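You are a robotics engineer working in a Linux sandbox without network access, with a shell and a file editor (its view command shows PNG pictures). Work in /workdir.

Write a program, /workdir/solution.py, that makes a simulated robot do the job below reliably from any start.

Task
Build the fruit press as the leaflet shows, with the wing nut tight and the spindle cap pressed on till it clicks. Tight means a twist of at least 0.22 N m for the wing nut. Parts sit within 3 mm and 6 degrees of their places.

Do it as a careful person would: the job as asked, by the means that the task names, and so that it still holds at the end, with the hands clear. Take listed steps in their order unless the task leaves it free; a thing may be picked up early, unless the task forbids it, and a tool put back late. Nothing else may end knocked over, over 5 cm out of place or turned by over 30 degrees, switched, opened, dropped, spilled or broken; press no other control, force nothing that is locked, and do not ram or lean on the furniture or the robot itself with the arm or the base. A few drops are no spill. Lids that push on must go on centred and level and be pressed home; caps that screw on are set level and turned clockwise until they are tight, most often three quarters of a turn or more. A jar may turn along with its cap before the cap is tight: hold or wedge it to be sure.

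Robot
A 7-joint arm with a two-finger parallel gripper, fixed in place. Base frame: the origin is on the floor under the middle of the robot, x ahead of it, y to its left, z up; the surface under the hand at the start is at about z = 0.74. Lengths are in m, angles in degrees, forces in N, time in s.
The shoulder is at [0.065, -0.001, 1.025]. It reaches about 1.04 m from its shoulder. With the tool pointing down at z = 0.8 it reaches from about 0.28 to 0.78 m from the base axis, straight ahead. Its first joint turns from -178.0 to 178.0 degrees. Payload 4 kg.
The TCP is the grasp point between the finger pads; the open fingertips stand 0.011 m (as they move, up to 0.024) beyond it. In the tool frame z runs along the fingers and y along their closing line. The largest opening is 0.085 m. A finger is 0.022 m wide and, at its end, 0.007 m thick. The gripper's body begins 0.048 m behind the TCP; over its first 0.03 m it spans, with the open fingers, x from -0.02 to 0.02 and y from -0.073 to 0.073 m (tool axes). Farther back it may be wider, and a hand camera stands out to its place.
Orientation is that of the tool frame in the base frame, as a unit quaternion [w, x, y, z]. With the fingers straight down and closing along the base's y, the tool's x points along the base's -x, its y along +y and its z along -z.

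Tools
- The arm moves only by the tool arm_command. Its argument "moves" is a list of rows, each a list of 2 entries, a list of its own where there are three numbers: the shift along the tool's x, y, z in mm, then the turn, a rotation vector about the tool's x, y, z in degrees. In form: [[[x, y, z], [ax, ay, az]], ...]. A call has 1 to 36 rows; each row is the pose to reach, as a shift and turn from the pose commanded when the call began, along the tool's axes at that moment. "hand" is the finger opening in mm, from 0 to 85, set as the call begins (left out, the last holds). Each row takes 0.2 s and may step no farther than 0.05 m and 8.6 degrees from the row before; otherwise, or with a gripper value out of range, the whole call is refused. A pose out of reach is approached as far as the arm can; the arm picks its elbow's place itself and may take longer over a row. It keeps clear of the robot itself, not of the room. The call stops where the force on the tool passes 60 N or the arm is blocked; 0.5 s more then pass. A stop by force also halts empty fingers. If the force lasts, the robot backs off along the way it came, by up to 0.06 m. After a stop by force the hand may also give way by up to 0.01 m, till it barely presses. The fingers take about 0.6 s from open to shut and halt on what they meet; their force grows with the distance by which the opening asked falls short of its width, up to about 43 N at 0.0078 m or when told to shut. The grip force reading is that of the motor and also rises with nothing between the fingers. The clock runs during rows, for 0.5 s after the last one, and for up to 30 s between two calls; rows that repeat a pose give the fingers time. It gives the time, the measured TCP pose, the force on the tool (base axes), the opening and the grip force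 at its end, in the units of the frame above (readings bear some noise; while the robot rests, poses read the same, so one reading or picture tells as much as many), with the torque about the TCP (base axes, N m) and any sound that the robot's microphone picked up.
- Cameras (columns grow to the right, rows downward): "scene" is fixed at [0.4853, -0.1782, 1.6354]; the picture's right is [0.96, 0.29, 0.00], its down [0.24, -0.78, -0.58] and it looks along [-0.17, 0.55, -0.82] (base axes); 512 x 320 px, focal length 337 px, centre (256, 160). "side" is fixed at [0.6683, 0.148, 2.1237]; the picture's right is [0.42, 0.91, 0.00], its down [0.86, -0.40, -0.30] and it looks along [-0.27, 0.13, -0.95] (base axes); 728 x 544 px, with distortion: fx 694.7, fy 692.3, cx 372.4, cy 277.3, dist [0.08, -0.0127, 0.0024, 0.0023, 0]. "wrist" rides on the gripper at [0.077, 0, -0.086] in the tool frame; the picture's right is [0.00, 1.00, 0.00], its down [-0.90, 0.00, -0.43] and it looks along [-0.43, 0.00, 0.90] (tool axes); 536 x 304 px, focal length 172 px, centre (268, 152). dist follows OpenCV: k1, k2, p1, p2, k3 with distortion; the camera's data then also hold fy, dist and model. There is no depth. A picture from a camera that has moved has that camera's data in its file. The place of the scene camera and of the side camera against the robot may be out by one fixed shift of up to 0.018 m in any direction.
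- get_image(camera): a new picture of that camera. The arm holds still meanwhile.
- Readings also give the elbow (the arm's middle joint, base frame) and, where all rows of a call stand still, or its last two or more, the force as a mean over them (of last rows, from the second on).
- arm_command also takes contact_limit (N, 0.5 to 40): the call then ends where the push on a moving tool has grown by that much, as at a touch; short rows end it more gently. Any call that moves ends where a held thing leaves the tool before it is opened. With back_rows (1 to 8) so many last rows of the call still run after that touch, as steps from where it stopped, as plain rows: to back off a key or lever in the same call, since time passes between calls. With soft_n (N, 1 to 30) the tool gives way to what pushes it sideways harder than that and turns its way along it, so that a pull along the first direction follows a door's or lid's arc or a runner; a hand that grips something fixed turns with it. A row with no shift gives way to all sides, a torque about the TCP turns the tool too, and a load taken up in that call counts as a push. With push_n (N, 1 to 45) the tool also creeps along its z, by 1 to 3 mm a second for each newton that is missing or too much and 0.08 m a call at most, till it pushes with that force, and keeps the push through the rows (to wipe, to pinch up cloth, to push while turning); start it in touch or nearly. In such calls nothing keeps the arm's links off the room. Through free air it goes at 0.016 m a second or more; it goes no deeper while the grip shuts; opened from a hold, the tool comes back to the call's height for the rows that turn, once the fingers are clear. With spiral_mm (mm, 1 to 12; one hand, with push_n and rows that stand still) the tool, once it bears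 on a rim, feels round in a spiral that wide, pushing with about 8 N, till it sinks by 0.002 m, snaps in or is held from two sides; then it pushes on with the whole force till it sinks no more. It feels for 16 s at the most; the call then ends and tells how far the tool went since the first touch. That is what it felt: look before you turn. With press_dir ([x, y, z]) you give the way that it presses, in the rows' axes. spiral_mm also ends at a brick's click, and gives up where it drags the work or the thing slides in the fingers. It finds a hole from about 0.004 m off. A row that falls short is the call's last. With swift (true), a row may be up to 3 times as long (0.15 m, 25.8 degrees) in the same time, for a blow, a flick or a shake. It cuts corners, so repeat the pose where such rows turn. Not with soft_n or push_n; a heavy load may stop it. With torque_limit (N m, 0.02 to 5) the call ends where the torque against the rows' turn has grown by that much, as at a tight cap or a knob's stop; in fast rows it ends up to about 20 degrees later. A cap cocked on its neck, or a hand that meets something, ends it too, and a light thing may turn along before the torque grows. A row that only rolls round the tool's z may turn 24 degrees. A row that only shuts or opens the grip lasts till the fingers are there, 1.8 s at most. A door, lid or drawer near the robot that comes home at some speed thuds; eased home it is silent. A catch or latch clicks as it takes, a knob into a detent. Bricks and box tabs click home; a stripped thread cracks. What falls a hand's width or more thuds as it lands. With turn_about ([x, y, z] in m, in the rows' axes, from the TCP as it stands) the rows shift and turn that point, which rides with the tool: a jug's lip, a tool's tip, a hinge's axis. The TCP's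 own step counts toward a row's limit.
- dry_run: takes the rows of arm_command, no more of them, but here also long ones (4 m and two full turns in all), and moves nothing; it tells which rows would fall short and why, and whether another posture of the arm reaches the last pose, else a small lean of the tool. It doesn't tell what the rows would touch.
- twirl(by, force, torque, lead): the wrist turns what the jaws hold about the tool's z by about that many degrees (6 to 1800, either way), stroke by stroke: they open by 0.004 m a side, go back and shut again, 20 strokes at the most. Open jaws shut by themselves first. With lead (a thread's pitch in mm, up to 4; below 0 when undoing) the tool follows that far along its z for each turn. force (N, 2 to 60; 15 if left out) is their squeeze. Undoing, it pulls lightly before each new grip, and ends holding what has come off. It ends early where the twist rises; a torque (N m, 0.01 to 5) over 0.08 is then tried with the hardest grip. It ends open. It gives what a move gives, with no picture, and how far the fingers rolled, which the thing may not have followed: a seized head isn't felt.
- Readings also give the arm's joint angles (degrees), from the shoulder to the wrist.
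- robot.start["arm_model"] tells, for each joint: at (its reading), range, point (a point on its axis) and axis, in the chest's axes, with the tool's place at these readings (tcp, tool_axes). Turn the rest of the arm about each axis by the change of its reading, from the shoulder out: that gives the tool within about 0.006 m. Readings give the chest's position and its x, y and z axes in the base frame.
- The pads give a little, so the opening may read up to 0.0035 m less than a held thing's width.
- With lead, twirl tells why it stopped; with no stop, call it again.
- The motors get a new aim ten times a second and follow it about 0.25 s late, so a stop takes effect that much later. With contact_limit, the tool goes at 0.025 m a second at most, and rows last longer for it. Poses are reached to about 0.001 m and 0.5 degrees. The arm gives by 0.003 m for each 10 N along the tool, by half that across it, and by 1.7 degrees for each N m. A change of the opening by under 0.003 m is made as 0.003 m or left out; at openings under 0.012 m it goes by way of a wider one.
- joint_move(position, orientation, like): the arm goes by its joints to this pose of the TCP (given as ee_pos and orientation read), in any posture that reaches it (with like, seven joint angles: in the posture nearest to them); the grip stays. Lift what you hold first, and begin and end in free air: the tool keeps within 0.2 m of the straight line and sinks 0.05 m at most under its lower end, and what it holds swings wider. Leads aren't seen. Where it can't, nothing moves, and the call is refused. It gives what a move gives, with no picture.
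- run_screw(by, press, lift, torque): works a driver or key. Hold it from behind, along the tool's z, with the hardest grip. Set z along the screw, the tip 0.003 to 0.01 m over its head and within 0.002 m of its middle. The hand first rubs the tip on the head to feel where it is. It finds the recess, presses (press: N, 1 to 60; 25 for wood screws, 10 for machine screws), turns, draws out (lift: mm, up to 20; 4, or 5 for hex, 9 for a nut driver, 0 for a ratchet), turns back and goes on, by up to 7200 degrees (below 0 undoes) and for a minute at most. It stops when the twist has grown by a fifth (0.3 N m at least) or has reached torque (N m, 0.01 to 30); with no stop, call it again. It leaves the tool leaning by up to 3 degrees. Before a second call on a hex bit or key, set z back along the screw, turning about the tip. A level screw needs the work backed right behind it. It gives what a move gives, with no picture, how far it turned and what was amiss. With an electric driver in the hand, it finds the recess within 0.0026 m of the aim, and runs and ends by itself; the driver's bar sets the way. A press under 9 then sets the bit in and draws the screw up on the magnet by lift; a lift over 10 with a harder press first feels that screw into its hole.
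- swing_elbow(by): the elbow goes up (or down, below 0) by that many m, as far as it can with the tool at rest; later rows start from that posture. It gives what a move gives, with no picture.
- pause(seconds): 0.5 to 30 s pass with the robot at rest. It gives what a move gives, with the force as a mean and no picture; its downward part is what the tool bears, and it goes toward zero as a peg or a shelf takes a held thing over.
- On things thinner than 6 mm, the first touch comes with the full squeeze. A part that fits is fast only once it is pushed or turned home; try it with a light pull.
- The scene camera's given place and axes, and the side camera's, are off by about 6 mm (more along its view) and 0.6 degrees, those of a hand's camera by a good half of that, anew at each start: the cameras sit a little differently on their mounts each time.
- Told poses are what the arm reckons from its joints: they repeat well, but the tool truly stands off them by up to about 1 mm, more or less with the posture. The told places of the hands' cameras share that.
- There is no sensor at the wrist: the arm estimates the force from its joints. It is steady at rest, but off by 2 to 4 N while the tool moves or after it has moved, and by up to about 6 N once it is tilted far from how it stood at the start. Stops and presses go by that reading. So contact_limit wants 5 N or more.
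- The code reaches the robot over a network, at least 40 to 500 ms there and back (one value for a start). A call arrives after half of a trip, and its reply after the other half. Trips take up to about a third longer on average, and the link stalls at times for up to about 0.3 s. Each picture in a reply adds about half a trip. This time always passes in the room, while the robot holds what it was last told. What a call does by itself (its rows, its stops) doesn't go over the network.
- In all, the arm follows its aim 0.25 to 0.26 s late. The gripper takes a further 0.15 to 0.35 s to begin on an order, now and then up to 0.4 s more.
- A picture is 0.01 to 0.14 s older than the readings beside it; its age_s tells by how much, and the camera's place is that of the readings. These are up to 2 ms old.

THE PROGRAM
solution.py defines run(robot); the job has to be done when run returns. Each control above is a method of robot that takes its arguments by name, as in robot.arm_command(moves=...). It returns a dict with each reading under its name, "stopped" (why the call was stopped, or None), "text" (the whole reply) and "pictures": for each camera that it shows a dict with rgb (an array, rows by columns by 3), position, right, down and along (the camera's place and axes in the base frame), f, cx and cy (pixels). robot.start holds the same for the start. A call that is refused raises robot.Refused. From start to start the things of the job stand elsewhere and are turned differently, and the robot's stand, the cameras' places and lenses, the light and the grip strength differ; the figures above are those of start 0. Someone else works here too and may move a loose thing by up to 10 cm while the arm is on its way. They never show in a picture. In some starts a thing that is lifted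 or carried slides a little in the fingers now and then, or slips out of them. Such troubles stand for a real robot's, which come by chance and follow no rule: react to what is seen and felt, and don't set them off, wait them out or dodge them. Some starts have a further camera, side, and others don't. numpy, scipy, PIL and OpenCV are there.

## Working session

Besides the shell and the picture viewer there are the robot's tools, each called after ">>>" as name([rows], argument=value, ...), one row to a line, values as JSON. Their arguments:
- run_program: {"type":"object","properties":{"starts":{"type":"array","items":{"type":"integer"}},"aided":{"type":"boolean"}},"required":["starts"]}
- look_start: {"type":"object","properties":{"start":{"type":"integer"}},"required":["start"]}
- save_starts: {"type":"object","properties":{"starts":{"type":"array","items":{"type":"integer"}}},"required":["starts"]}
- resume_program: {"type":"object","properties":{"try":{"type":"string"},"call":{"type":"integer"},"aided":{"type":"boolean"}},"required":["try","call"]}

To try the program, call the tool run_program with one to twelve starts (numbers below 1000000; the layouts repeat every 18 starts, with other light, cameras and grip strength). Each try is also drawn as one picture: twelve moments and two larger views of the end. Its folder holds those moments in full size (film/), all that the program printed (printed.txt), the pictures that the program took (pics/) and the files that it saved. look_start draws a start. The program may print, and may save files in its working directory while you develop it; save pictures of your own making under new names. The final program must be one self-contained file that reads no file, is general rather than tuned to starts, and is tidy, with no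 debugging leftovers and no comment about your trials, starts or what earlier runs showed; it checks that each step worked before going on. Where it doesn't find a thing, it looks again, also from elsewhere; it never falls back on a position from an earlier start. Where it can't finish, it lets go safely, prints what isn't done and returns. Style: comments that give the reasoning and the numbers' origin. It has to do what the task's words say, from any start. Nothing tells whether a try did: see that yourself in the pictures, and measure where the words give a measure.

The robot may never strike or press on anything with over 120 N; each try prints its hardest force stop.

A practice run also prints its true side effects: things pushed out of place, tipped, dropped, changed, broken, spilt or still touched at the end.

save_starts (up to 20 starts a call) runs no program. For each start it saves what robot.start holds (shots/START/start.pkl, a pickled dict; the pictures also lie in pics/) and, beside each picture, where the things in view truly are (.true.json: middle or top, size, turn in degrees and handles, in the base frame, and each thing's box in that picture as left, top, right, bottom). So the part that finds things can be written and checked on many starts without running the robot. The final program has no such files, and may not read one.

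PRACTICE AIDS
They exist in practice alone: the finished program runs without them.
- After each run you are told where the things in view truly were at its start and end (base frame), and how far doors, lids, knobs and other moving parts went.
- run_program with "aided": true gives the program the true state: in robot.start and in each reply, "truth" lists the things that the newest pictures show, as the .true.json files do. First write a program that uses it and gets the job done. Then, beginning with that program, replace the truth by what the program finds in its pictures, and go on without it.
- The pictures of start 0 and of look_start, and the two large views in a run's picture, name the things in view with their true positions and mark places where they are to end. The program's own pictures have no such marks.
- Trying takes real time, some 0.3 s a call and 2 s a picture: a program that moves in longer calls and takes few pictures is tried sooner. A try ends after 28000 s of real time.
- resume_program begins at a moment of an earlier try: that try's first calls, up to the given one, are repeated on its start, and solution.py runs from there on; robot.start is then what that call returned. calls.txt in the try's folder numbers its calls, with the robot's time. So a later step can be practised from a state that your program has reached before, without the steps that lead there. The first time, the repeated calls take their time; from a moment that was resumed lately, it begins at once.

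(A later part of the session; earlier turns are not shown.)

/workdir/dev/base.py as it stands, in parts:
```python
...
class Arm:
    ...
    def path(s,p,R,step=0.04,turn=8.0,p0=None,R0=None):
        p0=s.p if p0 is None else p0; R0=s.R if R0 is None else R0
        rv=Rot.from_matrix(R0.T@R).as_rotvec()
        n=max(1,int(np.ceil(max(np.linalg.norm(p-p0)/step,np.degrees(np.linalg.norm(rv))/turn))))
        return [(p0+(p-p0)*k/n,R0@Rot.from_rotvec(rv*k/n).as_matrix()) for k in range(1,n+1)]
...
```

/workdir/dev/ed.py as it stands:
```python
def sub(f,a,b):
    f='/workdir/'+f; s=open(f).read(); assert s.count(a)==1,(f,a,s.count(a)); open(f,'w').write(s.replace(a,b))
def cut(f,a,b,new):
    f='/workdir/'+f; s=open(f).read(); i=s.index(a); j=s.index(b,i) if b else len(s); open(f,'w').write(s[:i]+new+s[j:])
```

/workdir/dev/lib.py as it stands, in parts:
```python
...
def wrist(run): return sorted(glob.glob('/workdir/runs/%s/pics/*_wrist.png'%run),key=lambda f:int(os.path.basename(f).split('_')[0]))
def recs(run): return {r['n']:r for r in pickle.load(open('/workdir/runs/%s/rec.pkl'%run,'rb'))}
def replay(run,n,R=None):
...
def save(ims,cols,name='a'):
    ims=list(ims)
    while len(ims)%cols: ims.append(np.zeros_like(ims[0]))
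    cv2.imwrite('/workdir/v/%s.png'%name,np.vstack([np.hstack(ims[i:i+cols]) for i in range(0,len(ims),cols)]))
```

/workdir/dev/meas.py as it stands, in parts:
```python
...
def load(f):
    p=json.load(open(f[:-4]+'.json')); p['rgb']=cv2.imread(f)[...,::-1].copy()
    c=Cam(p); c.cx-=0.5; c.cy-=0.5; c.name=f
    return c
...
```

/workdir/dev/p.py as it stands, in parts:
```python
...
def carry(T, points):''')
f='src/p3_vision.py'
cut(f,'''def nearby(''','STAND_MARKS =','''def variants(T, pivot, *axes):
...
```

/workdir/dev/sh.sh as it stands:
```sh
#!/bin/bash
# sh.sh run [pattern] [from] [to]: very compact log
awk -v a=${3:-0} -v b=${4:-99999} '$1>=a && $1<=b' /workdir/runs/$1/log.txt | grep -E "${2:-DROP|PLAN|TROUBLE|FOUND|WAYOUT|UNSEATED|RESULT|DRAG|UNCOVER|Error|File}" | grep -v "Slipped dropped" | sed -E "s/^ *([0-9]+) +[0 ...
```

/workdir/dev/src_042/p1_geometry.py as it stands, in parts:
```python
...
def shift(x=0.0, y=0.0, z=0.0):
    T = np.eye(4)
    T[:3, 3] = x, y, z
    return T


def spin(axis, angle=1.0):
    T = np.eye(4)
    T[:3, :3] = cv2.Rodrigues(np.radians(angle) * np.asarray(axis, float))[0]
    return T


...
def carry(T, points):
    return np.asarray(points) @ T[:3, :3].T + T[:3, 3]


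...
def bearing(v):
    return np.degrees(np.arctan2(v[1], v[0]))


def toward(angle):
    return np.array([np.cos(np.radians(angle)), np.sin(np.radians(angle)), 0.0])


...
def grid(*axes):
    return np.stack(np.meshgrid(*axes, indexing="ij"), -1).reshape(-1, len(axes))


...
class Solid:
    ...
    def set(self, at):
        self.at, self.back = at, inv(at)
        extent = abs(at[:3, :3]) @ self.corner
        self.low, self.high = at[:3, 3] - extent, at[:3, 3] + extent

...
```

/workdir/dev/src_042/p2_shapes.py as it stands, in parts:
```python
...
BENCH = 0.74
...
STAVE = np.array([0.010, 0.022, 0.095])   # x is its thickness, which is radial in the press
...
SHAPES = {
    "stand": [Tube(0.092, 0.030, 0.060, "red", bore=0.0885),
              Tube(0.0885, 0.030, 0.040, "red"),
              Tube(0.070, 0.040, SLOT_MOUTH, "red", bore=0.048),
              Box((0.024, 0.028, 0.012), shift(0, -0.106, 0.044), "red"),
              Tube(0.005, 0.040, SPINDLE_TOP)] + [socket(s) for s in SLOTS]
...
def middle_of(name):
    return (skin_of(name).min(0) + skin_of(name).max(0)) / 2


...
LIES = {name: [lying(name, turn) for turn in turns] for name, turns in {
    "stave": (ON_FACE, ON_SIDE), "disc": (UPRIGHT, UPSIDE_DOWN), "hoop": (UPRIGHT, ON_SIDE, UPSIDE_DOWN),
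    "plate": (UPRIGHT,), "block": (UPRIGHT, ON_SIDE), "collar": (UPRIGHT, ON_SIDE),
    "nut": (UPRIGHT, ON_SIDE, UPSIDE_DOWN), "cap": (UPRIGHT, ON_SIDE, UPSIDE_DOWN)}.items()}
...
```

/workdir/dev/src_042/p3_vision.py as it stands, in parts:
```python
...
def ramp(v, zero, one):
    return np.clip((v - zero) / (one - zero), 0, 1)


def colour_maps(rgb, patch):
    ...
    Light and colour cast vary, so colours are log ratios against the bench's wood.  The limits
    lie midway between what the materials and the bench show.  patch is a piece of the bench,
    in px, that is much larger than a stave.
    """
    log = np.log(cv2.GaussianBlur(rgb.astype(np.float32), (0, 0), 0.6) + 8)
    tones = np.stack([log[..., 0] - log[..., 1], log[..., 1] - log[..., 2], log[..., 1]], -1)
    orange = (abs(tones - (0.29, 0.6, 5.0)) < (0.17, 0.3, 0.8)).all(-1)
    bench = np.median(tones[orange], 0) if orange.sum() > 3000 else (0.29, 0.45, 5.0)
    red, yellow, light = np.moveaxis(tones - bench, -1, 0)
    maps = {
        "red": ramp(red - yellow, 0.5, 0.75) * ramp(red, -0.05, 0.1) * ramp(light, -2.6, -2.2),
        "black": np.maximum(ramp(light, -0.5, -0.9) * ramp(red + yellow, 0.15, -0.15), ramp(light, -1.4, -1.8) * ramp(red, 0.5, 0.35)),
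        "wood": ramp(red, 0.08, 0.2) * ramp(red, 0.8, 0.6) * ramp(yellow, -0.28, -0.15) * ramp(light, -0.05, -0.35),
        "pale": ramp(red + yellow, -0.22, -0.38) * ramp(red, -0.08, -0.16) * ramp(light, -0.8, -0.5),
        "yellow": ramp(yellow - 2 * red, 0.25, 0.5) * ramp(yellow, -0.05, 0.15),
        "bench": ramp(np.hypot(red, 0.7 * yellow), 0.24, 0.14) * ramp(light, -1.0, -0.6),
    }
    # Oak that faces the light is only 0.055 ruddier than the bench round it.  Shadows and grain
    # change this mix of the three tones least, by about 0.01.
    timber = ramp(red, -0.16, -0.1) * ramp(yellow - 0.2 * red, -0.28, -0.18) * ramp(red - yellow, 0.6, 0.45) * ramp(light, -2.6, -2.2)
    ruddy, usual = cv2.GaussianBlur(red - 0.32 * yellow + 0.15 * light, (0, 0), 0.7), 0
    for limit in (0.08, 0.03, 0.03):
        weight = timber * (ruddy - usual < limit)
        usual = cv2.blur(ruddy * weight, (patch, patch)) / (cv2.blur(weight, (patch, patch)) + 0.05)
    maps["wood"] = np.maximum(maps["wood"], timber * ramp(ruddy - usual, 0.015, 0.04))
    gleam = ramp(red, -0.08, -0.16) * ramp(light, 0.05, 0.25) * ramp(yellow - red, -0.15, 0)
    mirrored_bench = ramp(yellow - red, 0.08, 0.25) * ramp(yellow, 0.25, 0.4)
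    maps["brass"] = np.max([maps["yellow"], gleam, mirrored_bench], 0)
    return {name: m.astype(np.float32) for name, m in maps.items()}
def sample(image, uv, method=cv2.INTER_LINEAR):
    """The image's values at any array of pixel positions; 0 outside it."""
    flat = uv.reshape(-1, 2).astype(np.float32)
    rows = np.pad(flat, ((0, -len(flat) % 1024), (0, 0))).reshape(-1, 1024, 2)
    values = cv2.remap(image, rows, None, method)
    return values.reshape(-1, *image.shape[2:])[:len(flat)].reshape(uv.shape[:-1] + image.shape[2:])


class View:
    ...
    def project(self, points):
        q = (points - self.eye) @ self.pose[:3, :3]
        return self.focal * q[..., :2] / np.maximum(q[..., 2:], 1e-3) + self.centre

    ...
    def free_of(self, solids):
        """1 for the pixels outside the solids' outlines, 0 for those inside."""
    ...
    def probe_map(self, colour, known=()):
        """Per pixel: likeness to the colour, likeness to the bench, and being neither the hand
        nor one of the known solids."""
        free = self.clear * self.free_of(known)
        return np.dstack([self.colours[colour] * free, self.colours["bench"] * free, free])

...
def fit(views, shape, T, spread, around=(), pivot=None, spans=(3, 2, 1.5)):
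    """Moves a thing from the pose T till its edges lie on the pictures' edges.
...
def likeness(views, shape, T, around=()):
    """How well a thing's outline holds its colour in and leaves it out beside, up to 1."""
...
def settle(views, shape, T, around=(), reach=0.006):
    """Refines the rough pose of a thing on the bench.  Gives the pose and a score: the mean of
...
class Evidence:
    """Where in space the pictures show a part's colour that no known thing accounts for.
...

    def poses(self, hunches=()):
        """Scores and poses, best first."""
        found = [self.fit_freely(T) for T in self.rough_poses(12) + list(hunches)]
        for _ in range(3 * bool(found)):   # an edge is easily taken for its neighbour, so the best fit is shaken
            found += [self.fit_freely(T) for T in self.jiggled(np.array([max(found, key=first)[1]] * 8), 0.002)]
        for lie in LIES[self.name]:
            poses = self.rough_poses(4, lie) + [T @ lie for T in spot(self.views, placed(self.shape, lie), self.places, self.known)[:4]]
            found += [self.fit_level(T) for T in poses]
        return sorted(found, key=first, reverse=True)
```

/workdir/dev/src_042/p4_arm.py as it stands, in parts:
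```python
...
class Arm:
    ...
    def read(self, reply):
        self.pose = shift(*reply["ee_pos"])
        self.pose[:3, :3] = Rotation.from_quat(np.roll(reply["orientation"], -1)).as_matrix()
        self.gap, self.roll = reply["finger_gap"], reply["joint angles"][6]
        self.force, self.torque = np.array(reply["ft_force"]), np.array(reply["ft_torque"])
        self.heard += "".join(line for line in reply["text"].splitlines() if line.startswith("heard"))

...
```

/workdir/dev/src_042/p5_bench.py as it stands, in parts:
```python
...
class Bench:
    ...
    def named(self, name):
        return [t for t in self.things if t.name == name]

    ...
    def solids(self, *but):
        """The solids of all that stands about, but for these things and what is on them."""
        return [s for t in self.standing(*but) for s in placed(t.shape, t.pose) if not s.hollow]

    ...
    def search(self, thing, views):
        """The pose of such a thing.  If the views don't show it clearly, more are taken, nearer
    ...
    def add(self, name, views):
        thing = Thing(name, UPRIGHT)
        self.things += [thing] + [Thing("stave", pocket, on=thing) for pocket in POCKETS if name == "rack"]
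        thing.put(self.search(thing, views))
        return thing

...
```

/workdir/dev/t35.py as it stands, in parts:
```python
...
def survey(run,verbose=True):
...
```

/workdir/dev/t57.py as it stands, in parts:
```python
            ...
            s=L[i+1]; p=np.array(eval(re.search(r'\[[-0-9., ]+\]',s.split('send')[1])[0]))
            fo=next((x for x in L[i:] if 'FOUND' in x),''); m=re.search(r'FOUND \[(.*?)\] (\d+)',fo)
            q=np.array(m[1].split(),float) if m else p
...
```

View /workdir/v/a.png

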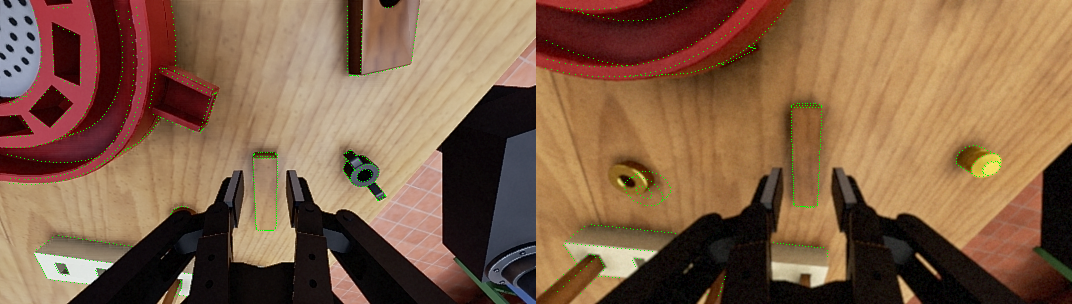

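```bash
cd /workdir/dev && cat t35.py; python3 -c "
from lib import *
print(list(recs('043_start8012'))[:30])"; W=170 ./sh.sh 043_start8012 "send" 0 59 | head -50
```

```text
# replays the survey on recorded runs, prints every candidate's score for each thing
from lib import *
import lib
def survey(run,verbose=True):
    R=recs(run); ns=sorted(R); fs=wrist(run)[-len(R):]
    def view(i):
        p=json.load(open(fs[i][:-4]+'.json')); p['rgb']=cv2.imread(fs[i])[...,::-1].copy(); r=R[ns[i]]
        return View(p,r['tool'],r['gap'],b.arm.mount)
    b=Bench(fakearm(run)); it=iter(range(len(ns)))
    b.sweep=lambda radius=0.6:[view(next(it)) for _ in range(5)]
    b.look_round=lambda *a:[view(next(it)) for _ in range(4)]
    log=[]; old=lib.settle
    def st(views,shape,T,*a,**k):
        r=old(views,shape,T,*a,**k); log.append((shape,r)); return r
    lib.settle=st
    try: b.survey()
    finally: lib.settle=old
    return b,log
if __name__=='__main__':
  for run in sys.argv[1:]:
    t0=time.time()
    try: b,log=survey(run)
    except Exception as e: print(run,'FAIL',e); continue
    tr=truth(int(run.split('start')[-1])); out=[]
    for t in b.things:
        if t.name in('leaflet','stave'): continue
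        C=[(s,T) for sh,(T,s) in log if sh[0] is t.shape[0]]
        me=max((s for s,T in C if apart(T,t.pose)<0.003),default=0)
        others=[s for s,T in C if all(apart(T,o.pose)>0.008 for o in b.named(t.name))]
        if t.name=='rack': e=max(min(apart(raised(s.pose,0),P) for s in b.named('stave')) for P in tr['stave'] if apart(P,t.pose)<0.17)
        elif t.name in tr: e=norm((tr[t.name][0]-t.pose)[:2,3])
        else: e=0
        out.append('%s %.0f/%.0f%s'%(t.name[:3],100*me,100*max(others,default=0),' ERR%.0f'%(1e3*e) if e>0.005 else ''))
    print(run[2:].replace('_start','.'),*out,'%.0fs'%(time.time()-t0),flush=True)
[2, 4, 6, 8, 10, 12, 14, 16, 18, 21, 23, 25, 27, 29, 31, 33, 35, 37, 39, 41, 43, 45, 47, 49, 51, 53, 55, 57, 59, 61]
1 send 14 .085 [.0333 .6025 1.0148] err [.5 -.0 .7] .2 F [.1 -1.0 -2.1] Tz .01 gap .085 
3 send 7 .085 [.2569 .5462 1.0141] err [.8 -.2 -.0] .2 F [.2 .3 .1] Tz .02 gap .085 
5 send 7 .085 [.4425 .4101 1.0141] err [.4 -.6 -.0] .3 F [-1.2 -1.9 1.0] Tz -.04 gap .085 
7 send 7 .085 [.5641 .2143 1.0138] err [.3 -.8 -.3] .3 F [.1 -.2 -.6] Tz -.05 gap .085 
9 send 7 .085 [.6026 -.013 1.014] err [-.7 -1.3 -.1] .1 F [.3 .3 -.2] Tz -.06 gap .085 
11 send 17 .085 [.45 .5288 .9899] err [.1 -.4 -.1] .3 F [-.4 -.8 -1.0] Tz .0 gap .085 
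13 send 13 .085 [.4503 .5289 .9906] err [.4 -.3 .6] .2 F [2.5 .7 -1.3] Tz -.08 gap .085 
15 send 13 .085 [.4499 .5294 .9902] err [-.0 .2 .2] .3 F [-.6 .1 -1.0] Tz -.06 gap .085 
17 send 13 .085 [.4498 .5286 .9901] err [-.1 -.6 .1] .2 F [-.9 -.2 -.4] Tz -.03 gap .085 
20 send 38 .085 [.0386 .5031 1.0148] err [.6 .4 .7] .1 F [1.0 -.6 -1.1] Tz -.11 gap .085 
22 send 6 .085 [.2241 .4514 1.0142] err [.5 -.4 .1] .2 F [.5 .2 -.8] Tz .07 gap .085 
24 send 6 .085 [.3763 .3348 1.0135] err [-.2 -.4 -.6] .1 F [-1.1 -.3 .8] Tz -.08 gap .085 
26 send 6 .085 [.4748 .1692 1.0135] err [.1 -.5 -.6] .4 F [-1.0 -1.1 -.2] Tz -.1 gap .085 
28 send 6 .085 [.5026 -.0209 1.0137] err [-1.1 -.4 -.4] .3 F [-.1 -.3 -1.4] Tz -.02 gap .085 
30 send 6 .085 [.7021 -.0037 1.0141] err [-.8 -.7 -.0] .3 F [-.7 .4 .9] Tz -.2 gap .085 
32 send 8 .085 [.6522 .2605 1.0136] err [-.7 -.0 -.5] .3 F [.6 -2.0 -.9] Tz -.01 gap .085 
34 send 8 .085 [.5075 .4852 1.014] err [-.3 -.9 -.1] .2 F [.2 -1.5 -.4] Tz .17 gap .085 
36 send 8 .085 [.2888 .641 1.0154] err [.1 .1 1.3] .3 F [-.4 -1.3 -.7] Tz -.06 gap .085 
38 send 8 .085 [.0283 .7027 1.0152] err [.7 .3 1.1] .1 F [-.3 -1.4 .1] Tz -.01 gap .085 
40 send 6 .085 [.0382 .5023 1.0141] err [.2 -.4 -.0] .1 F [-1.2 -.5 -.7] Tz -.14 gap .085 
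42 send 6 .085 [.2239 .4521 1.0144] err [.3 .3 .3] .1 F [-.6 -1.6 -1.0] Tz .03 gap .085 
44 send 6 .085 [.3766 .3346 1.0142] err [.1 -.6 .1] .2 F [-.8 -.4 .7] Tz .09 gap .085 
46 send 6 .085 [.4751 .1687 1.0142] err [.4 -1.0 .1] .2 F [-1.1 -1.8 -.9] Tz -.06 gap .085 
48 send 6 .085 [.503 -.0215 1.0143] err [-.7 -1.0 .2] .3 F [-.6 -1.2 -1.0] Tz .12 gap .085 
50 send 6 .085 [.7022 -.0044 1.0137] err [-.7 -1.4 -.4] .2 F [-.8 .8 .6] Tz -.07 gap .085 
52 send 8 .085 [.6521 .2602 1.0135] err [-.8 -.3 -.6] .3 F [.2 -.8 .9] Tz .02 gap .085 
54 send 8 .085 [.5073 .4858 1.0147] err [-.5 -.3 .6] .3 F [-1.4 -1.0 -.7] Tz -.15 gap .085 
56 send 8 .085 [.288 .6413 1.0142] err [-.7 .4 .1] .2 F [-.8 -.5 -.1] Tz -.09 gap .085 
58 send 8 .085 [.0277 .7025 1.0141] err [.1 .1 -.0] .4 F [.6 -.6 -.3] Tz -.1 gap .085 
```

```bash
cd /workdir/dev && cat > t65.py <<'EOF'
from t35 import *
run='043_start8012'
b,log=survey(run)
last=None;row=[]
for sh,(T,s) in log:
    name=[k for k in SHAPES if SHAPES[k][0] is sh[0]][0]
    if name!=last: row and print(last,len(row),sorted(row,reverse=True)[:7]); row=[]
    last=name; row.append((round(float(s),2),np.round(T[:2,3],3).tolist()))
print(last,sorted(row,reverse=True)[:4])
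R=recs(run); ims=[];ims2=[]
for n in (4,6,8,12,14,16,18,25):
    v,_=replay(run,n,R); uv=v.project(np.array([0.598,0.456,0.75])).astype(int); w=45
    x0,y0=np.clip(uv-w,0,(536-2*w,304-2*w)); box=np.s_[y0:y0+2*w,x0:x0+2*w]
    ims.append(cv2.resize(v.rgb[box][...,::-1],(250,250),interpolation=cv2.INTER_CUBIC))
    ims2.append(cv2.resize(np.dstack([255*v.colours['wood'][box]]*3).astype(np.uint8),(250,250),interpolation=cv2.INTER_NEAREST))
save(ims[:4]+ims2[:4]+ims[4:]+ims2[4:],4)
EOF
python3 t65.py
```

```text
stand 5 [(0.57, [0.45, 0.529]), (0.15, [0.097, 0.75]), (0.14, [0.39, 0.485]), (0.11, [0.643, 0.625]), (0.05, [0.019, 0.705])]
hoop 4 [(0.81, [0.08, 0.732]), (0.08, [-0.043, 0.726]), (0.05, [0.054, 0.62]), (0.03, [0.031, 0.75])]
rack 22 [(0.71, [0.64, 0.312]), (0.71, [0.64, 0.312]), (0.67, [0.23, 0.64]), (0.66, [0.23, 0.64]), (0.66, [0.23, 0.64]), (0.58, [0.261, 0.671]), (0.58, [0.261, 0.671])]
disc 24 [(0.51, [0.259, 0.43]), (0.46, [0.259, 0.429]), (0.32, [-0.192, 0.958]), (0.3, [-0.191, 0.958]), (0.27, [-0.193, 0.958]), (0.2, [0.795, -0.215]), (0.12, [0.8, -0.167])]
plate 8 [(0.78, [0.67, 0.154]), (0.78, [0.67, 0.153]), (0.14, [0.7, -0.12]), (0.12, [0.491, 0.39]), (0.11, [0.491, 0.37]), (0.1, [0.651, -0.157]), (0.02, [-0.115, 0.948])]
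block 144 [(0.36, [0.104, 1.003]), (0.35, [0.663, 0.29]), (0.35, [0.105, 1.004]), (0.3, [0.68, 0.311]), (0.29, [0.623, 0.351]), (0.28, [0.68, 0.311]), (0.28, [0.679, 0.313])]
nut 8 [(0.65, [0.496, 0.368]), (0.25, [0.969, 0.064]), (0.24, [0.998, 0.093]), (0.18, [-0.044, 0.996]), (0.14, [-0.114, 0.932]), (0.13, [-0.094, 0.955]), (0.1, [-0.136, 0.911])]
cap 3 [(0.7, [0.58, 0.369]), (0.4, [0.335, 0.633]), (0.34, [0.333, 0.634])]
collar [(0.7, [0.339, 0.638]), (0.15, [0.529, 0.383]), (0.14, [0.819, -0.136]), (0.11, [0.773, -0.083])]
```

View /workdir/v/a.png

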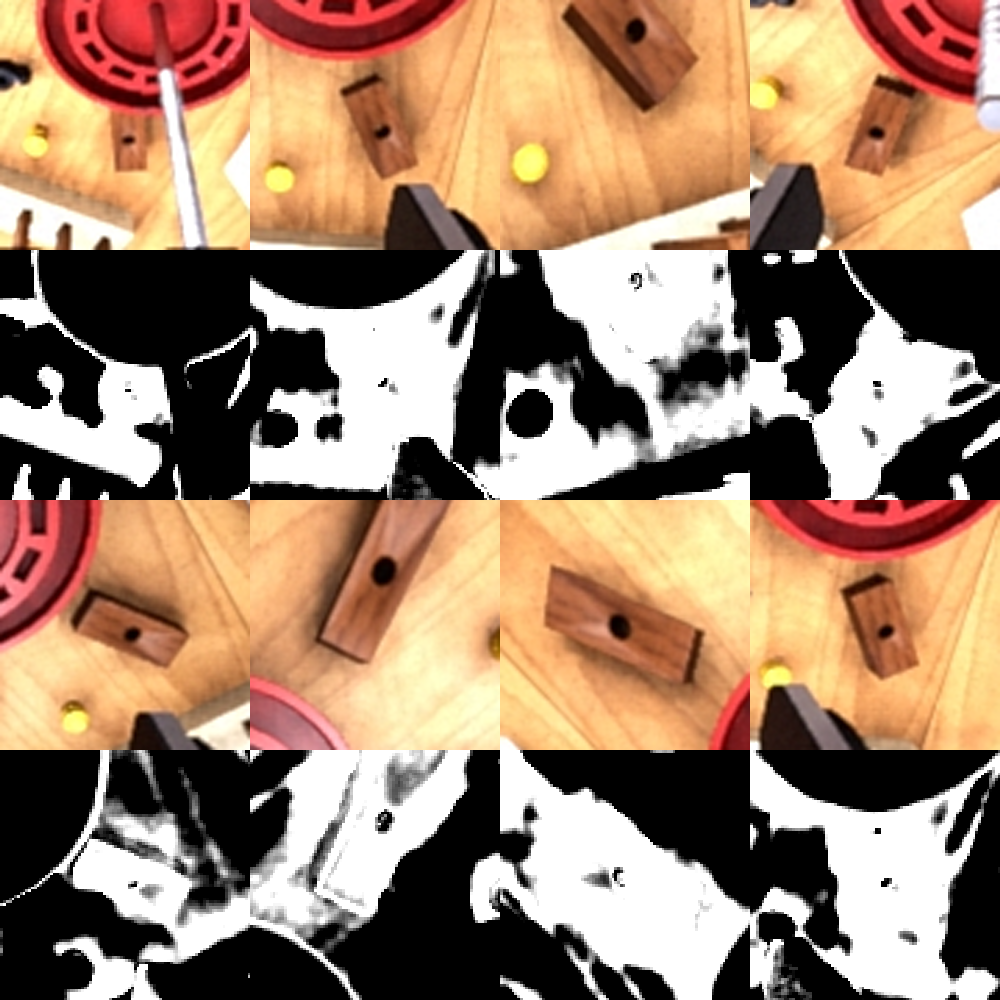

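```bash
cd /workdir/dev && cat > t66.py <<'EOF'
from lib import *
out=[];seen=set()
for r in sorted(glob.glob('/workdir/runs/0*_start*'),reverse=True):
    run=os.path.basename(r); k=run.split('start')[-1]
    if k in seen or not os.path.exists(r+'/rec.pkl'): continue
    fs=wrist(run)
    if len(fs)<20: continue
    seen.add(k); cl=[];g=[]
    for f in fs[1:6]:
        rgb=cv2.imread(f)[...,::-1].astype(np.float32)
        log=np.log(rgb+8); t=np.stack([log[...,0]-log[...,1],log[...,1]-log[...,2],log[...,1]],-1)
        o=(abs(t-(0.29,0.6,5.0))<(0.17,0.3,0.8)).all(-1)
        cl.append((rgb[...,0][o]>250).mean()); g.append(np.median(t[o],0))
    out.append((round(float(np.mean(cl)),2),run,np.round(np.mean(g,0),2).tolist()))
out.sort(reverse=True); print(len(out)); print(*out[:14],sep='\n'); print(out[-3:])
EOF
python3 t66.py
```

```text
95
(0.58, '043_start8012', [0.25999999046325684, 0.4300000071525574, 5.300000190734863])
(0.41, '029_start116', [0.30000001192092896, 0.4000000059604645, 5.239999771118164])
(0.18, '031_start105', [0.25999999046325684, 0.41999998688697815, 5.210000038146973])
(0.12, '025_start21', [0.20999999344348907, 0.4000000059604645, 5.260000228881836])
(0.07, '043_start8017', [0.23000000417232513, 0.3799999952316284, 5.179999828338623])
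(0.04, '025_start24', [0.2800000011920929, 0.4099999964237213, 5.070000171661377])
(0.03, '040_start5022', [0.2199999988079071, 0.4099999964237213, 5.199999809265137])
(0.03, '039_start5005', [0.23999999463558197, 0.3799999952316284, 5.190000057220459])
(0.03, '023_start1', [0.25, 0.46000000834465027, 5.159999847412109])
(0.02, '041_start7014', [0.25, 0.4399999976158142, 5.170000076293945])
(0.02, '040_start5024', [0.25999999046325684, 0.4000000059604645, 5.119999885559082])
(0.02, '026_start101', [0.25, 0.41999998688697815, 5.130000114440918])
(0.02, '024_start10', [0.23000000417232513, 0.41999998688697815, 5.199999809265137])
(0.02, '023_start9', [0.23999999463558197, 0.4300000071525574, 5.159999847412109])
[(0.0, '023_start4', [0.3100000023841858, 0.4099999964237213, 4.809999942779541]), (0.0, '023_start13', [0.3700000047683716, 0.4399999976158142, 4.75]), (0.0, '023_start11', [0.3100000023841858, 0.44999998807907104, 5.010000228881836])]
```

```bash
cd /workdir/dev && python3 - <<'EOF'
from ed import *
f="src/p3_vision.py"
sub(f,'''    red, yellow, light = np.moveaxis(tones - bench, -1, 0)
''','''    red, yellow, light = np.moveaxis(tones - bench, -1, 0)
    # In a bright picture the bench's red is clipped.  It is then taken to be as red as the rest of it.
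    clipped = (log[..., 0] > np.log(255)) & (abs(yellow) < 0.17)
    if (orange & ~clipped).sum() > 3000:
        bench_red = 0.32 * yellow - 0.15 * light
        red = np.where(clipped, bench_red, red - np.median((red - bench_red)[orange & ~clipped]))
''')
EOF
export OMP_NUM_THREADS=1; (SRC=/workdir/dev/src_042 python3 t35.py 029_start116 031_start105 043_start8017 > o1.txt 2>&1 &); python3 t65.py; python3 t35.py 029_start116 031_start105 043_start8017; cat o1.txt
```

```text
stand 4 [(0.59, [0.45, 0.529]), (0.17, [0.068, 0.75]), (0.15, [0.39, 0.485]), (0.06, [0.019, 0.705])]
hoop 7 [(0.82, [0.08, 0.732]), (0.12, [0.188, 0.735]), (0.09, [-0.043, 0.726]), (0.08, [0.126, 0.833]), (0.06, [0.05, 0.626]), (0.05, [0.09, 0.669]), (0.04, [0.031, 0.75])]
rack 22 [(0.76, [0.64, 0.312]), (0.76, [0.64, 0.312]), (0.74, [0.23, 0.64]), (0.74, [0.23, 0.64]), (0.74, [0.23, 0.64]), (0.74, [0.23, 0.64]), (0.6, [0.261, 0.671])]
disc 8 [(0.53, [0.259, 0.429]), (0.18, [-0.15, 0.8]), (0.11, [-0.038, 0.688]), (0.1, [0.398, 0.255]), (0.1, [-0.009, 0.613]), (0.06, [0.582, 0.066]), (0.03, [-0.19, 0.768])]
plate 8 [(0.82, [0.67, 0.153]), (0.48, [0.673, 0.159]), (0.32, [0.643, -0.121]), (0.29, [0.63, -0.067]), (0.26, [0.64, -0.118]), (0.25, [0.651, -0.155]), (0.21, [0.635, -0.101])]
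block 48 [(0.87, [0.598, 0.456]), (0.56, [0.598, 0.457]), (0.55, [0.598, 0.456]), (0.5, [0.565, 0.466]), (0.45, [0.554, 0.467]), (0.35, [0.556, 0.478]), (0.33, [0.598, 0.457])]
nut 8 [(0.64, [0.496, 0.368]), (0.31, [-0.171, 0.868]), (0.27, [0.795, -0.102]), (0.26, [0.965, 0.066]), (0.22, [-0.05, 0.989]), (0.2, [-0.064, 0.976]), (0.19, [-0.109, 0.931])]
cap 5 [(0.65, [0.579, 0.369]), (0.35, [0.335, 0.632]), (0.34, [0.343, 0.633]), (0.31, [0.573, 0.377]), (0.2, [0.343, 0.626])]
collar [(0.74, [0.339, 0.637]), (0.24, [-0.187, 0.915]), (0.2, [0.64, -0.027]), (0.16, [0.279, 0.324])]
9.116 sta 69/21 hoo 88/16 rac 77/52 rac 77/52 dis 83/25 pla 67/34 blo 91/43 nut 70/27 cap 76/25 col 72/18 37s
031_start105 FAIL the stand is nowhere to be seen
3.8017 sta 0/23 hoo 90/14 rac 80/67 rac 79/67 dis 84/29 pla 77/35 blo 75/42 nut 69/39 cap 63/0 col 65/12 42s
9.116 sta 69/21 hoo 88/16 rac 76/51 rac 75/51 dis 78/22 pla 66/33 blo 75/38 nut 68/26 cap 81/0 col 78/25 41s
031_start105 FAIL the stand is nowhere to be seen
3.8017 sta 0/24 hoo 90/14 rac 80/67 rac 79/67 dis 84/29 pla 77/35 blo 75/42 nut 69/39 cap 70/25 col 71/11 42s
```

View /workdir/v/a.png

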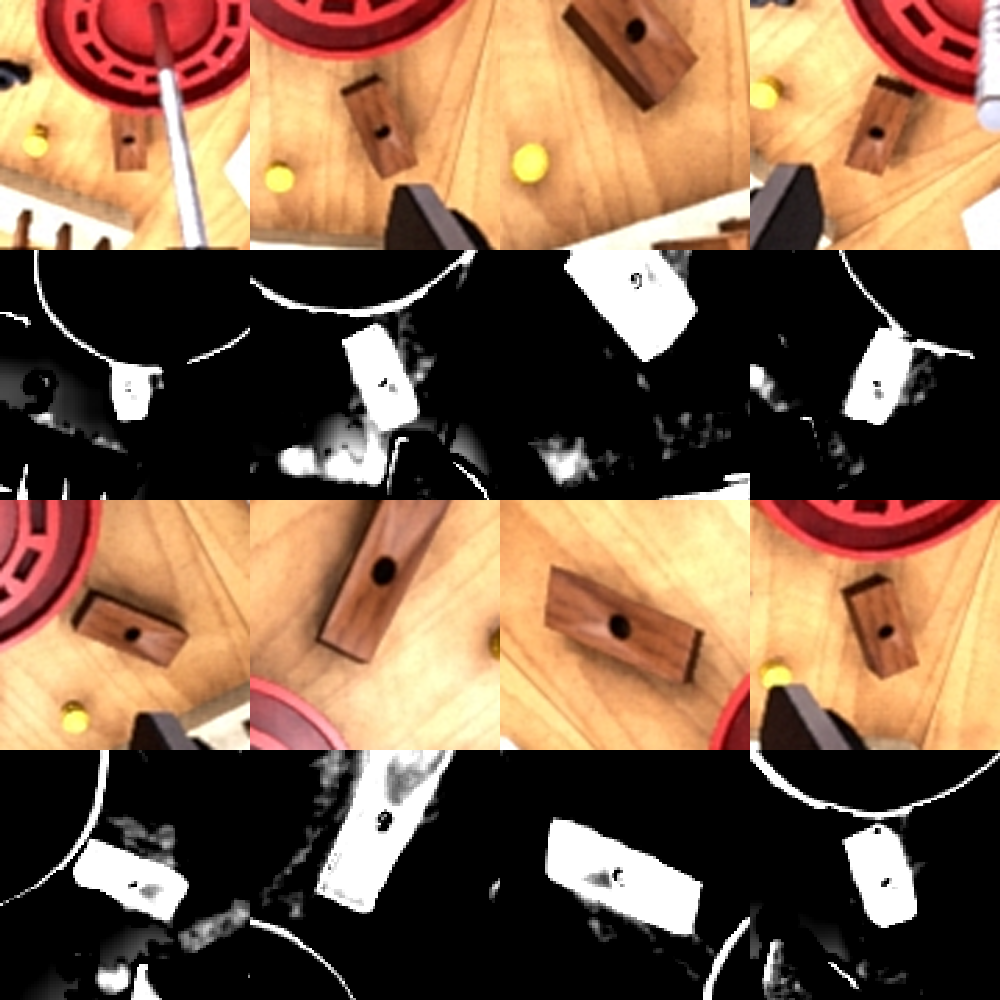

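```bash
cd /workdir/dev && python3 - <<'EOF'
from ed import *
f="src/p3_vision.py"
sub(f,'''    clipped = (log[..., 0] > np.log(255)) & (abs(yellow) < 0.17)
''','''    clipped = orange & (log[..., 0] > np.log(255)) & (abs(yellow) < 0.17)
''')
EOF
export OMP_NUM_THREADS=1; (python3 t35.py 029_start116 043_start8017 041_start7003 040_start5016 > o1.txt 2>&1 &); python3 t35.py 043_start8012 043_start8013 040_start5022 041_start7014; sleep 8; cat o1.txt
```

```text
3.8012 sta 0/14 hoo 80/0 rac 69/58 rac 65/58 dis 45/32 pla 79/38 blo 86/29 nut 65/27 cap 72/43 col 75/16 75s
3.8013 sta 0/24 hoo 88/11 rac 83/62 rac 75/62 dis 89/33 pla 86/37 blo 93/40 nut 77/32 cap 78/35 col 85/20 36s
0.5022 sta 56/25 ERR72 hoo 79/20 rac 84/58 rac 81/58 dis 84/25 pla 81/14 blo 73/42 nut 63/35 cap 79/45 col 86/27 65s
1.7014 sta 0/25 hoo 84/16 rac 83/57 rac 77/57 dis 90/25 pla 77/33 blo 81/37 nut 69/36 cap 77/29 col 79/34 33s
9.116 sta 69/21 hoo 88/16 rac 77/51 rac 75/51 dis 74/21 pla 67/32 blo 83/43 nut 69/30 cap 81/25 col 79/26 43s
3.8017 sta 0/23 hoo 90/14 rac 80/67 rac 79/67 dis 84/29 pla 77/35 blo 75/42 nut 69/39 cap 70/25 col 71/11 43s
1.7003 sta 0/22 hoo 84/14 rac 78/59 rac 76/59 dis 88/21 pla 78/31 blo 68/35 nut 70/31 cap 77/49 col 66/38 38s
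040_start5016 FAIL [Errno 2] No such file or directory: '/workdir/runs/040_start5016/rec.pkl'
```

```bash
cd /workdir/dev && python3 - <<'EOF'
from ed import *
f="src/p3_vision.py"
sub(f,'''    clipped = orange & (log[..., 0] > np.log(255)) & (abs(yellow) < 0.17)
''','''    clipped = (rgb[..., 0] > 247) & (rgb[..., 1] < 250) & (abs(yellow) < 0.17)
''')
EOF
cat > t67.py <<'EOF'
from lib import *
run='043_start8012'; R=recs(run); ims=[];ims2=[]
for n in (2,4,6,12,14,16,18,23):
    v,_=replay(run,n,R); uv=v.project(np.array([0.259,0.429,0.75])).astype(int); w=55
    x0,y0=np.clip(uv-w,0,(536-2*w,304-2*w)); box=np.s_[y0:y0+2*w,x0:x0+2*w]
    ims.append(cv2.resize(v.rgb[box][...,::-1],(200,200),interpolation=cv2.INTER_CUBIC))
    ims2.append(cv2.resize(np.dstack([255*v.colours['pale'][box]]*3).astype(np.uint8),(200,200),interpolation=cv2.INTER_NEAREST))
save(ims[:4]+ims2[:4]+ims[4:]+ims2[4:],4)
EOF
export OMP_NUM_THREADS=1; (python3 t35.py 029_start116 043_start8017 > o1.txt 2>&1 &); python3 t67.py; python3 t35.py 043_start8012; sleep 25; cat o1.txt
```

```text
3.8012 sta 0/16 hoo 82/8 rac 75/60 rac 73/60 dis 50/31 pla 81/32 blo 87/30 nut 64/27 cap 69/35 col 75/20 49s
9.116 sta 69/21 hoo 88/16 rac 77/52 rac 77/52 dis 83/25 pla 67/34 blo 91/43 nut 70/29 cap 81/25 col 79/18 41s
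```

View /workdir/v/a.png

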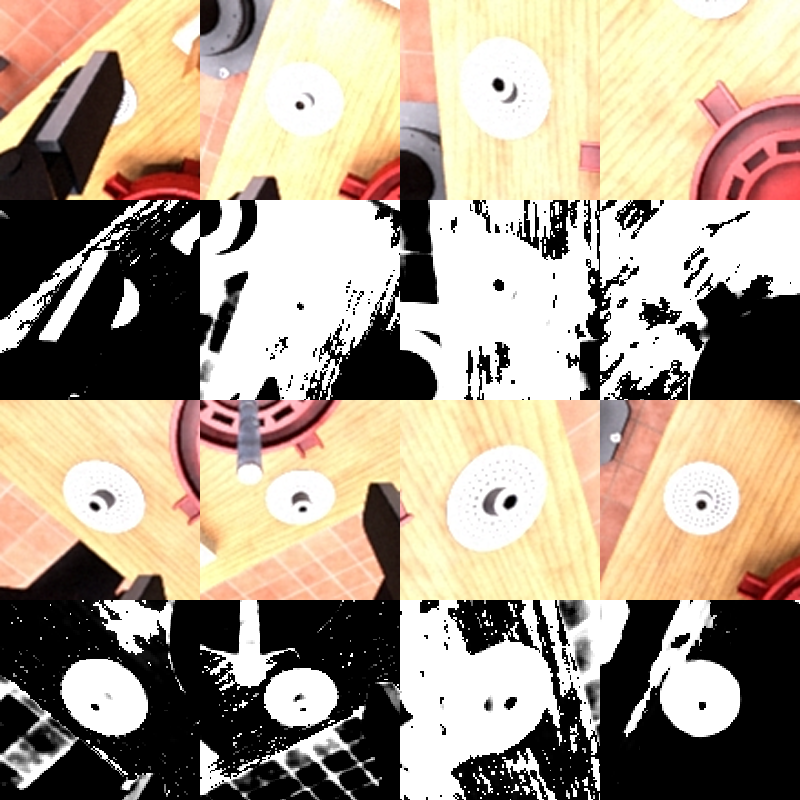

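```bash
cd /workdir/dev && python3 - <<'EOF'
from ed import *
f="src/p3_vision.py"
cut(f,'''    # In a bright picture the bench's red is clipped.''','''    maps = {''','''    # In a bright picture the bench's red is clipped, and is then taken to be like the rest of it.
    # If its green is clipped too, only the blue tells it from white.
    glaring, bench_red = rgb[..., 0] > 247, 0.32 * yellow - 0.15 * light
    if (orange & ~glaring).sum() > 3000:
        red = red - np.median((red - bench_red)[orange & ~glaring])
    red = np.where(glaring & (rgb[..., 1] < 250) & (abs(yellow) < 0.17), bench_red, red)
''')
sub(f,'''* ramp(red, -0.08, -0.16) * ramp(light, -0.8, -0.5),''','''* ramp(red, -0.08, -0.16) * ramp(light, -0.8, -0.5) * ramp(yellow - ~glaring, -0.22, -0.3),''')
sub(f,'''cv2.GaussianBlur(red - 0.32 * yellow + 0.15 * light, (0, 0), 0.7), 0''','''cv2.GaussianBlur(red - bench_red, (0, 0), 0.7), 0''')
EOF
export OMP_NUM_THREADS=1; (python3 t35.py 029_start116 043_start8017 039_start5005 041_start7014 > o1.txt 2>&1 &); python3 t67.py; python3 t35.py 043_start8012 041_start7003 040_start5024; sleep 30; cat o1.txt
```

```text
3.8012 sta 0/16 hoo 82/8 rac 77/48 rac 75/48 dis 69/12 pla 81/32 blo 87/30 nut 64/27 cap 69/35 col 75/20 47s
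1.7003 sta 0/22 hoo 84/14 rac 78/59 rac 76/59 dis 88/21 pla 78/31 blo 68/35 nut 70/31 cap 77/49 col 66/38 38s
0.5024 sta 72/20 hoo 86/13 rac 81/62 rac 76/62 dis 88/22 pla 82/28 blo 76/30 nut 65/27 cap 79/41 col 78/23 40s
9.116 sta 69/21 hoo 88/16 rac 76/58 rac 73/58 dis 87/27 pla 67/34 blo 91/43 nut 70/29 cap 81/25 col 79/18 41s
3.8017 sta 0/23 hoo 90/14 rac 80/66 rac 78/66 dis 87/29 pla 77/35 blo 75/42 nut 69/39 cap 69/26 col 70/13 41s
9.5005 sta 73/26 hoo 87/22 rac 84/55 rac 83/55 dis 90/29 pla 86/32 blo 79/41 nut 75/33 cap 78/46 col 73/29 38s
1.7014 sta 0/25 hoo 84/16 rac 83/56 rac 77/56 dis 90/25 pla 77/33 blo 81/37 nut 69/36 cap 75/31 col 71/0 32s
```

```bash
cd /workdir/dev && head -c 2500 ds.py; grep -l "D.pkl" *.py; ls -la D.pkl; cat > t68.py <<'EOF'
from lib import *
run='043_start8013'; R=recs(run)
for ns in ((152,154,156,158),(160,162,164,166),(176,178,180,182),(184,186,188,190)):
    V=[replay(run,n,R)[0] for n in ns]; b=replay(run,ns[0],R)[1]; part=[t for t in b.named('stave') if t.on is None][0]; known=b.solids(part)
    best=max((settle(V,part.shape,shift(0.2811,0.4979,BENCH)@spin(Z,a)@LIES['stave'][0],known) for a in range(0,180,10)),key=lambda f:f[1])
    T=best[0]; T,share=fit(V,part.shape,T,(0.003,0.003,0,0,0,8),known,shift(*carry(T,middle_of('stave'))))
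    print(ns,carry(T,middle_of('stave')),bearing(T[:3,2]),'share',share,'like',likeness(V,part.shape,T,known),[round(fit([v],part.shape,T,(0.0003,0.0003,0,0,0,.1),known)[1],2) for v in V])
EOF
python3 t68.py
```

```text
# dataset of fallen parts: (run, name, wide view numbers, hint, truth dict)
from lib import *
from t32 import things, unknown
def episodes(runs):
    for run in runs:
        R=recs(run); ns=sorted(R)
        if run.startswith('021'):
            for d in pickle.load(open('/workdir/runs/%s/drops.pkl'%run,'rb')):
                yield run,d['name'],d['wide'],d['hint'][:3,3],d['truth']
            continue
        L=open('/workdir/runs/%s/log.txt'%run).read().split('\n'); seen=[]
        for i,l in enumerate(L):
            if ' FIND ' in l and '...' in l and any('Slipped' in k for k in L[i-4:i]):
                name=l.split()[3]; g=next((k for k in L[i:] if 'guesses 0.24' in k),None)
                if not g: continue
                import re
                wide=eval(re.search(r'\[[\d, ]+\]',g).group(0)); hint=np.array([float(x) for x in re.search(r'\[(.*?)\]',l).group(1).split()])
                U=[x for x in unknown(run,wide,name,R) if all(norm(np.subtract(x['centre'],s))>0.006 for s in seen)]
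                x=min(U,key=lambda x:norm((x['centre']-hint)[:2])) if U else None
                if x: seen.append(x['centre'])
                yield run,name,wide,hint,x
RUNS=['021_start%d'%k for k in (1,3,4,6,9,10,12)]+['025_start%d'%k for k in (19,21,22,25,26,27,29)]+['024_start0','024_start3','022_start8']
if __name__=='__main__':
    D=list(episodes(RUNS)); pickle.dump(D,open('D.pkl','wb'))
    from collections import Counter
    print(len(D),Counter(d[1] for d in D))
    for i,d in enumerate(D):
        if d[1]=='stave' and d[4]: print(i,d[0][2:].replace('_start','.'),d[4]['centre'][2],d[4]['tilt'],end=' | ')
ds.py
t36.py
t38.py
-rw-r--r-- 1 agent agent 25023 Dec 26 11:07 D.pkl
(152, 154, 156, 158) [0.2809 0.4976 0.745 ] 48.90242601983397 share 0.7419354838709677 like 0.27996632459841475 [np.float64(0.76), np.float64(0.56), np.float64(0.94), np.float64(0.74)]
(160, 162, 164, 166) [0.2813 0.4985 0.745 ] 49.0899310190508 share 0.7744565217391305 like 0.23320285681448558 [np.float64(0.84), np.float64(0.81), np.float64(0.5), np.float64(0.86)]
(176, 178, 180, 182) [0.2815 0.4991 0.745 ] 49.035435374218736 share 0.783410138248848 like 0.23229059901758953 [np.float64(0.83), np.float64(0.75), np.float64(0.87), np.float64(0.75)]
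(184, 186, 188, 190) [0.2815 0.4988 0.745 ] 48.92420220402302 share 0.7213114754098361 like 0.26810370220502044 [np.float64(0.82), np.float64(0.62), np.float64(0.79), np.float64(0.65)]
```

```bash
cd /workdir/dev && sed -n 1,263p ../src/p1*.py | grep -nE "^def |^class |    def |^import|^from" | tr '\n' ';' | cut -c1-2500; cat > ds2.py <<'EOF'
# all view sets of stave searches, with where the stave finally was
from lib import *
import re
D=[]
for r in sorted(glob.glob('/workdir/runs/0[2-9]*_start*')):
    run=os.path.basename(r)
    if not os.path.exists(r+'/rec.pkl') or not os.path.exists(r+'/log.txt'): continue
    L=open(r+'/log.txt').read().split('\n'); cur=None
    for i,l in enumerate(L):
        if 'FIND stave ...' in l: cur=[]
        elif ' guesses 0.' in l and cur is not None:
            m=re.search(r'guesses ([\d.]+) (\[[\d, ]+\]) \[(.*?)\] \[(\((-?[\d.]+))?',l)
            if m: cur.append((float(m.group(1)),eval(m.group(2)),np.array([float(x) for x in m.group(3).split()]),float(m.group(5) or 0)))
        elif 'FIND stave FOUND' in l and cur is not None:
            m=re.search(r'FOUND \[(.*?)\] (\d+)',l); p=np.array([float(x) for x in m.group(1).split()])
            nxt=next((k for k in L[i+1:] if 'TROUBLE' in k or ' held ' in k or 'DRAG ' in k or 'SEATED' in k),'')
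            if 'TROUBLE' not in nxt and nxt and cur: D.append((run,cur,p,int(m.group(2))))
            cur=None
D.append(('043_start8013',[(0.24,[152,154,156,158],np.array([.268,.473,.74]),.32),(0.09,[160,162,164,166],np.array([.319,.537,.745]),.36),(0.09,[168,170,172,174],np.array([.029,.678,.753]),.45),(0.24,[176,178,180,182],np.array([.423,.51,.74]),.35),(0.24,[232,234,236,238],np.array([.205,.564,.74]),.4),(0.24,[248,250,252,254],np.array([0,.6,.74]),.45),(0.24,[264,266,268,270],np.array([.6,0,.74]),.48)],np.array([.2813,.4985,.745]),90))
pickle.dump(D,open('D2.pkl','wb'))
flat=[d for d in D if d[2][2]<0.747]
print(len(D),len(flat))
for d in flat: print(d[0][1:].replace('_start','.'),[c[3] for c in d[1]][:6],end=' | ')
EOF
python3 ds2.py
```

```text
12:import copy;13:import functools;14:from typing import NamedTuple;16:import cv2;17:import numpy as np;18:from numpy.linalg import inv, norm;19:from scipy.ndimage import distance_transform_edt;20:from scipy.optimize import linear_sum_assignment;21:from scipy.spatial import KDTree;22:from scipy.spatial.transform import Rotation;29:def shift(x=0.0, y=0.0, z=0.0):;35:def spin(axis, angle=1.0):;41:def about(point, T):;46:def nudge(x):;51:def nudges(x):;58:def raised(T, rise):;62:def carry(T, points):;66:def turn_between(A, B):;71:def apart(A, B):;75:def wrap(angle, period=360):;79:def bearing(v):;83:def toward(angle):;87:def tilt_of(T):;91:def tipping(a, b):;97:def first(items):;101:def steps(low, high, step):;107:def ticks(low, high, step):;112:def grid(*axes):;116:def circle(radius, z, step):;125:class Solid:;129:    def moved(self, T):;134:    def set(self, at):;139:    def distance(self, points):;143:    def meets(self, eye, rays):;148:    def edges(self, eye, step):;152:    def surface(self, step):;156:class Box(Solid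):;157:    def __init__(self, size, at, colour=None, hollow=False):;162:    def outside(self, p):;165:    def entry(self, eye, rays):;171:    def local_edges(self, eye, step):;182:    def local_surface(self, step):;187:class Tube(Solid):;190:    def __init__(self, radius, low, high, colour=None, bore=0.0, hollow=False, at=shift()):;196:    def outside(self, p):;201:    def entry(self, eye, rays):;202:        def within(radius):;215:    def local_edges(self, eye, step):;231:    def local_surface(self, step):;237:def placed(shape, T):;241:def painted(shape):;246:def in_sight(solids, eye, rays):;257:def hidden(points, eye, solids):;
59 16
25.19 [0.75, 0.74] | 25.21 [0.72, 0.76] | 25.22 [0.83, 0.57] | 25.22 [0.71, 0.66] | 25.25 [0.78, 0.72] | 40.5010 [0.83, 0.8] | 40.5011 [0.88, 0.85] | 40.5024 [0.77, 0.79] | 43.8013 [0.39, 0.33, 0.28, 0.45, 0.39, 0.34] | 43.8014 [0.87, 0.84] | 43.8015 [0.88, 0.8] | 43.8016 [0.79, 0.83] | 43.8018 [0.92, 0.89] | 43.8019 [0.62, 0.73] | 43.8019 [0.81, 0.8] | 43.8013 [0.32, 0.36, 0.45, 0.35, 0.4, 0.45] | 
```

```bash
cd /workdir/dev && python3 - <<'EOF'
from ed import *
f="src/p3_vision.py"
sub(f,'''    def poses(self, hunches=()):
''','''    def outlines(self):
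        """Poses of a stave that lies on its face, by the edges of its top alone: in full light
        that may have just the bench's colour."""
        cell, (thick, wide, long) = 0.0015, STAVE
        axes = [np.arange(a, b, cell) for a, b in zip(self.low[:2], self.high[:2])]
        plane = grid(*axes, [BENCH + thick]).reshape(*map(len, axes), 3)
        slopes, free = [], []
        for view in self.views:   # seen from above, only edges at this height fall together
            uv = view.project(plane)
            slopes.append(np.stack(np.gradient(np.log(cv2.GaussianBlur(sample(view.linear, uv).sum(2), (0, 0), 0.8) + 0.03)), -1))
            free.append(sample(cv2.erode(view.probe_map("wood", self.known).prod(2, where=(0, 0, 1)), np.ones((5, 5))), uv))
        offsets, found = grid(*[cell * np.arange(-36, 37)] * 2).reshape(73, 73, 2), []
        for angle in range(0, 180, 3):
            along, across, sides = toward(angle)[:2], toward(angle + 90)[:2], []
            for normal, away, run, length in ((across, wide, along, long), (along, long, across, wide)):
                strength = np.log(abs(slopes @ normal).clip(0.02, 0.1) / 0.02)
                strength = (strength * free).sum(0) / (np.sum(free, 0) + 0.5)
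                for sign in (1, -1):
                    line = (1 - abs(offsets @ normal - sign * away / 2) / cell).clip(0) * (abs(offsets @ run) < 0.45 * length)
                    sides.append(cv2.filter2D(strength, -1, line / line.sum(), borderType=cv2.BORDER_CONSTANT))
            score = np.prod(np.add(sides, 0.1), 0)
            found.append((score.max(), shift(*plane.reshape(-1, 3)[score.argmax()] - thick * Z) @ spin(Z, angle) @ LIES["stave"][0]))
        return sorted(found, key=first, reverse=True)

    def poses(self, hunches=()):
''')
sub(f,'view.probe_map("wood", self.known).prod(2, where=(0, 0, 1))','view.clear * view.free_of(self.known)')
EOF
cat > t69.py <<'EOF'
from lib import *
D=pickle.load(open('D2.pkl','rb')); mode=sys.argv[1]
for run,sets,p,tilt in D:
    flat=p[2]<0.747
    if flat!=(mode=='flat'): continue
    try: R=recs(run)
    except Exception: continue
    for reach,ns,near,old in (sets[:7] if run.endswith('8013') and len(sets)==7 else sets[:1]):
        try: V=[replay(run,n,R)[0] for n in ns]; b=replay(run,ns[0],R)[1]
        except Exception as e: print(run,'skip'); continue
        part=min([t for t in b.named('stave')],key=lambda t:(t.on is not None,norm(t.middle-near))); known=b.solids(part)
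        ev=Evidence(V,'stave',known,near,reach); t0=time.time(); O=ev.outlines(); t1=time.time()-t0; out=[]; seen=[]
        for s,T in O:
            m=carry(T,middle_of('stave'))
            if len(seen)>=3 or any(norm(m-q)<0.01 for q in seen): continue
            seen.append(m); T2,share=fit(V,ev.shape,T,(0.003,0.003,0,0,0,8),known,shift(*m))
            out.append('%s%.2f sh%.2f lk%.2f'%('*' if norm(carry(T2,middle_of('stave'))-p)<0.004 else ' ',s,share,likeness(V,ev.shape,T2,known)))
        print(run[1:].replace('_start','.'),reach,*out,'%.1fs'%t1,sep=' |',flush=True)
EOF
export OMP_NUM_THREADS=1; (timeout 500 python3 t69.py other > o1.txt 2>&1 &); python3 t69.py flat
```

```text
Traceback (most recent call last):
  File "/workdir/dev/t69.py", line 12, in <module>
    ev=Evidence(V,'stave',known,near,reach); t0=time.time(); O=ev.outlines(); t1=time.time()-t0; out=[]; seen=[]
                                                               ~~~~~~~~~~~^^
  File "/workdir/src/p3_vision.py", line 490, in outlines
    axes = [np.arange(a, b, cell) for a, b in zip(self.low[:2], self.high[:2])]
                                                                ^^^^^^^^^
AttributeError: 'Evidence' object has no attribute 'high'
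```

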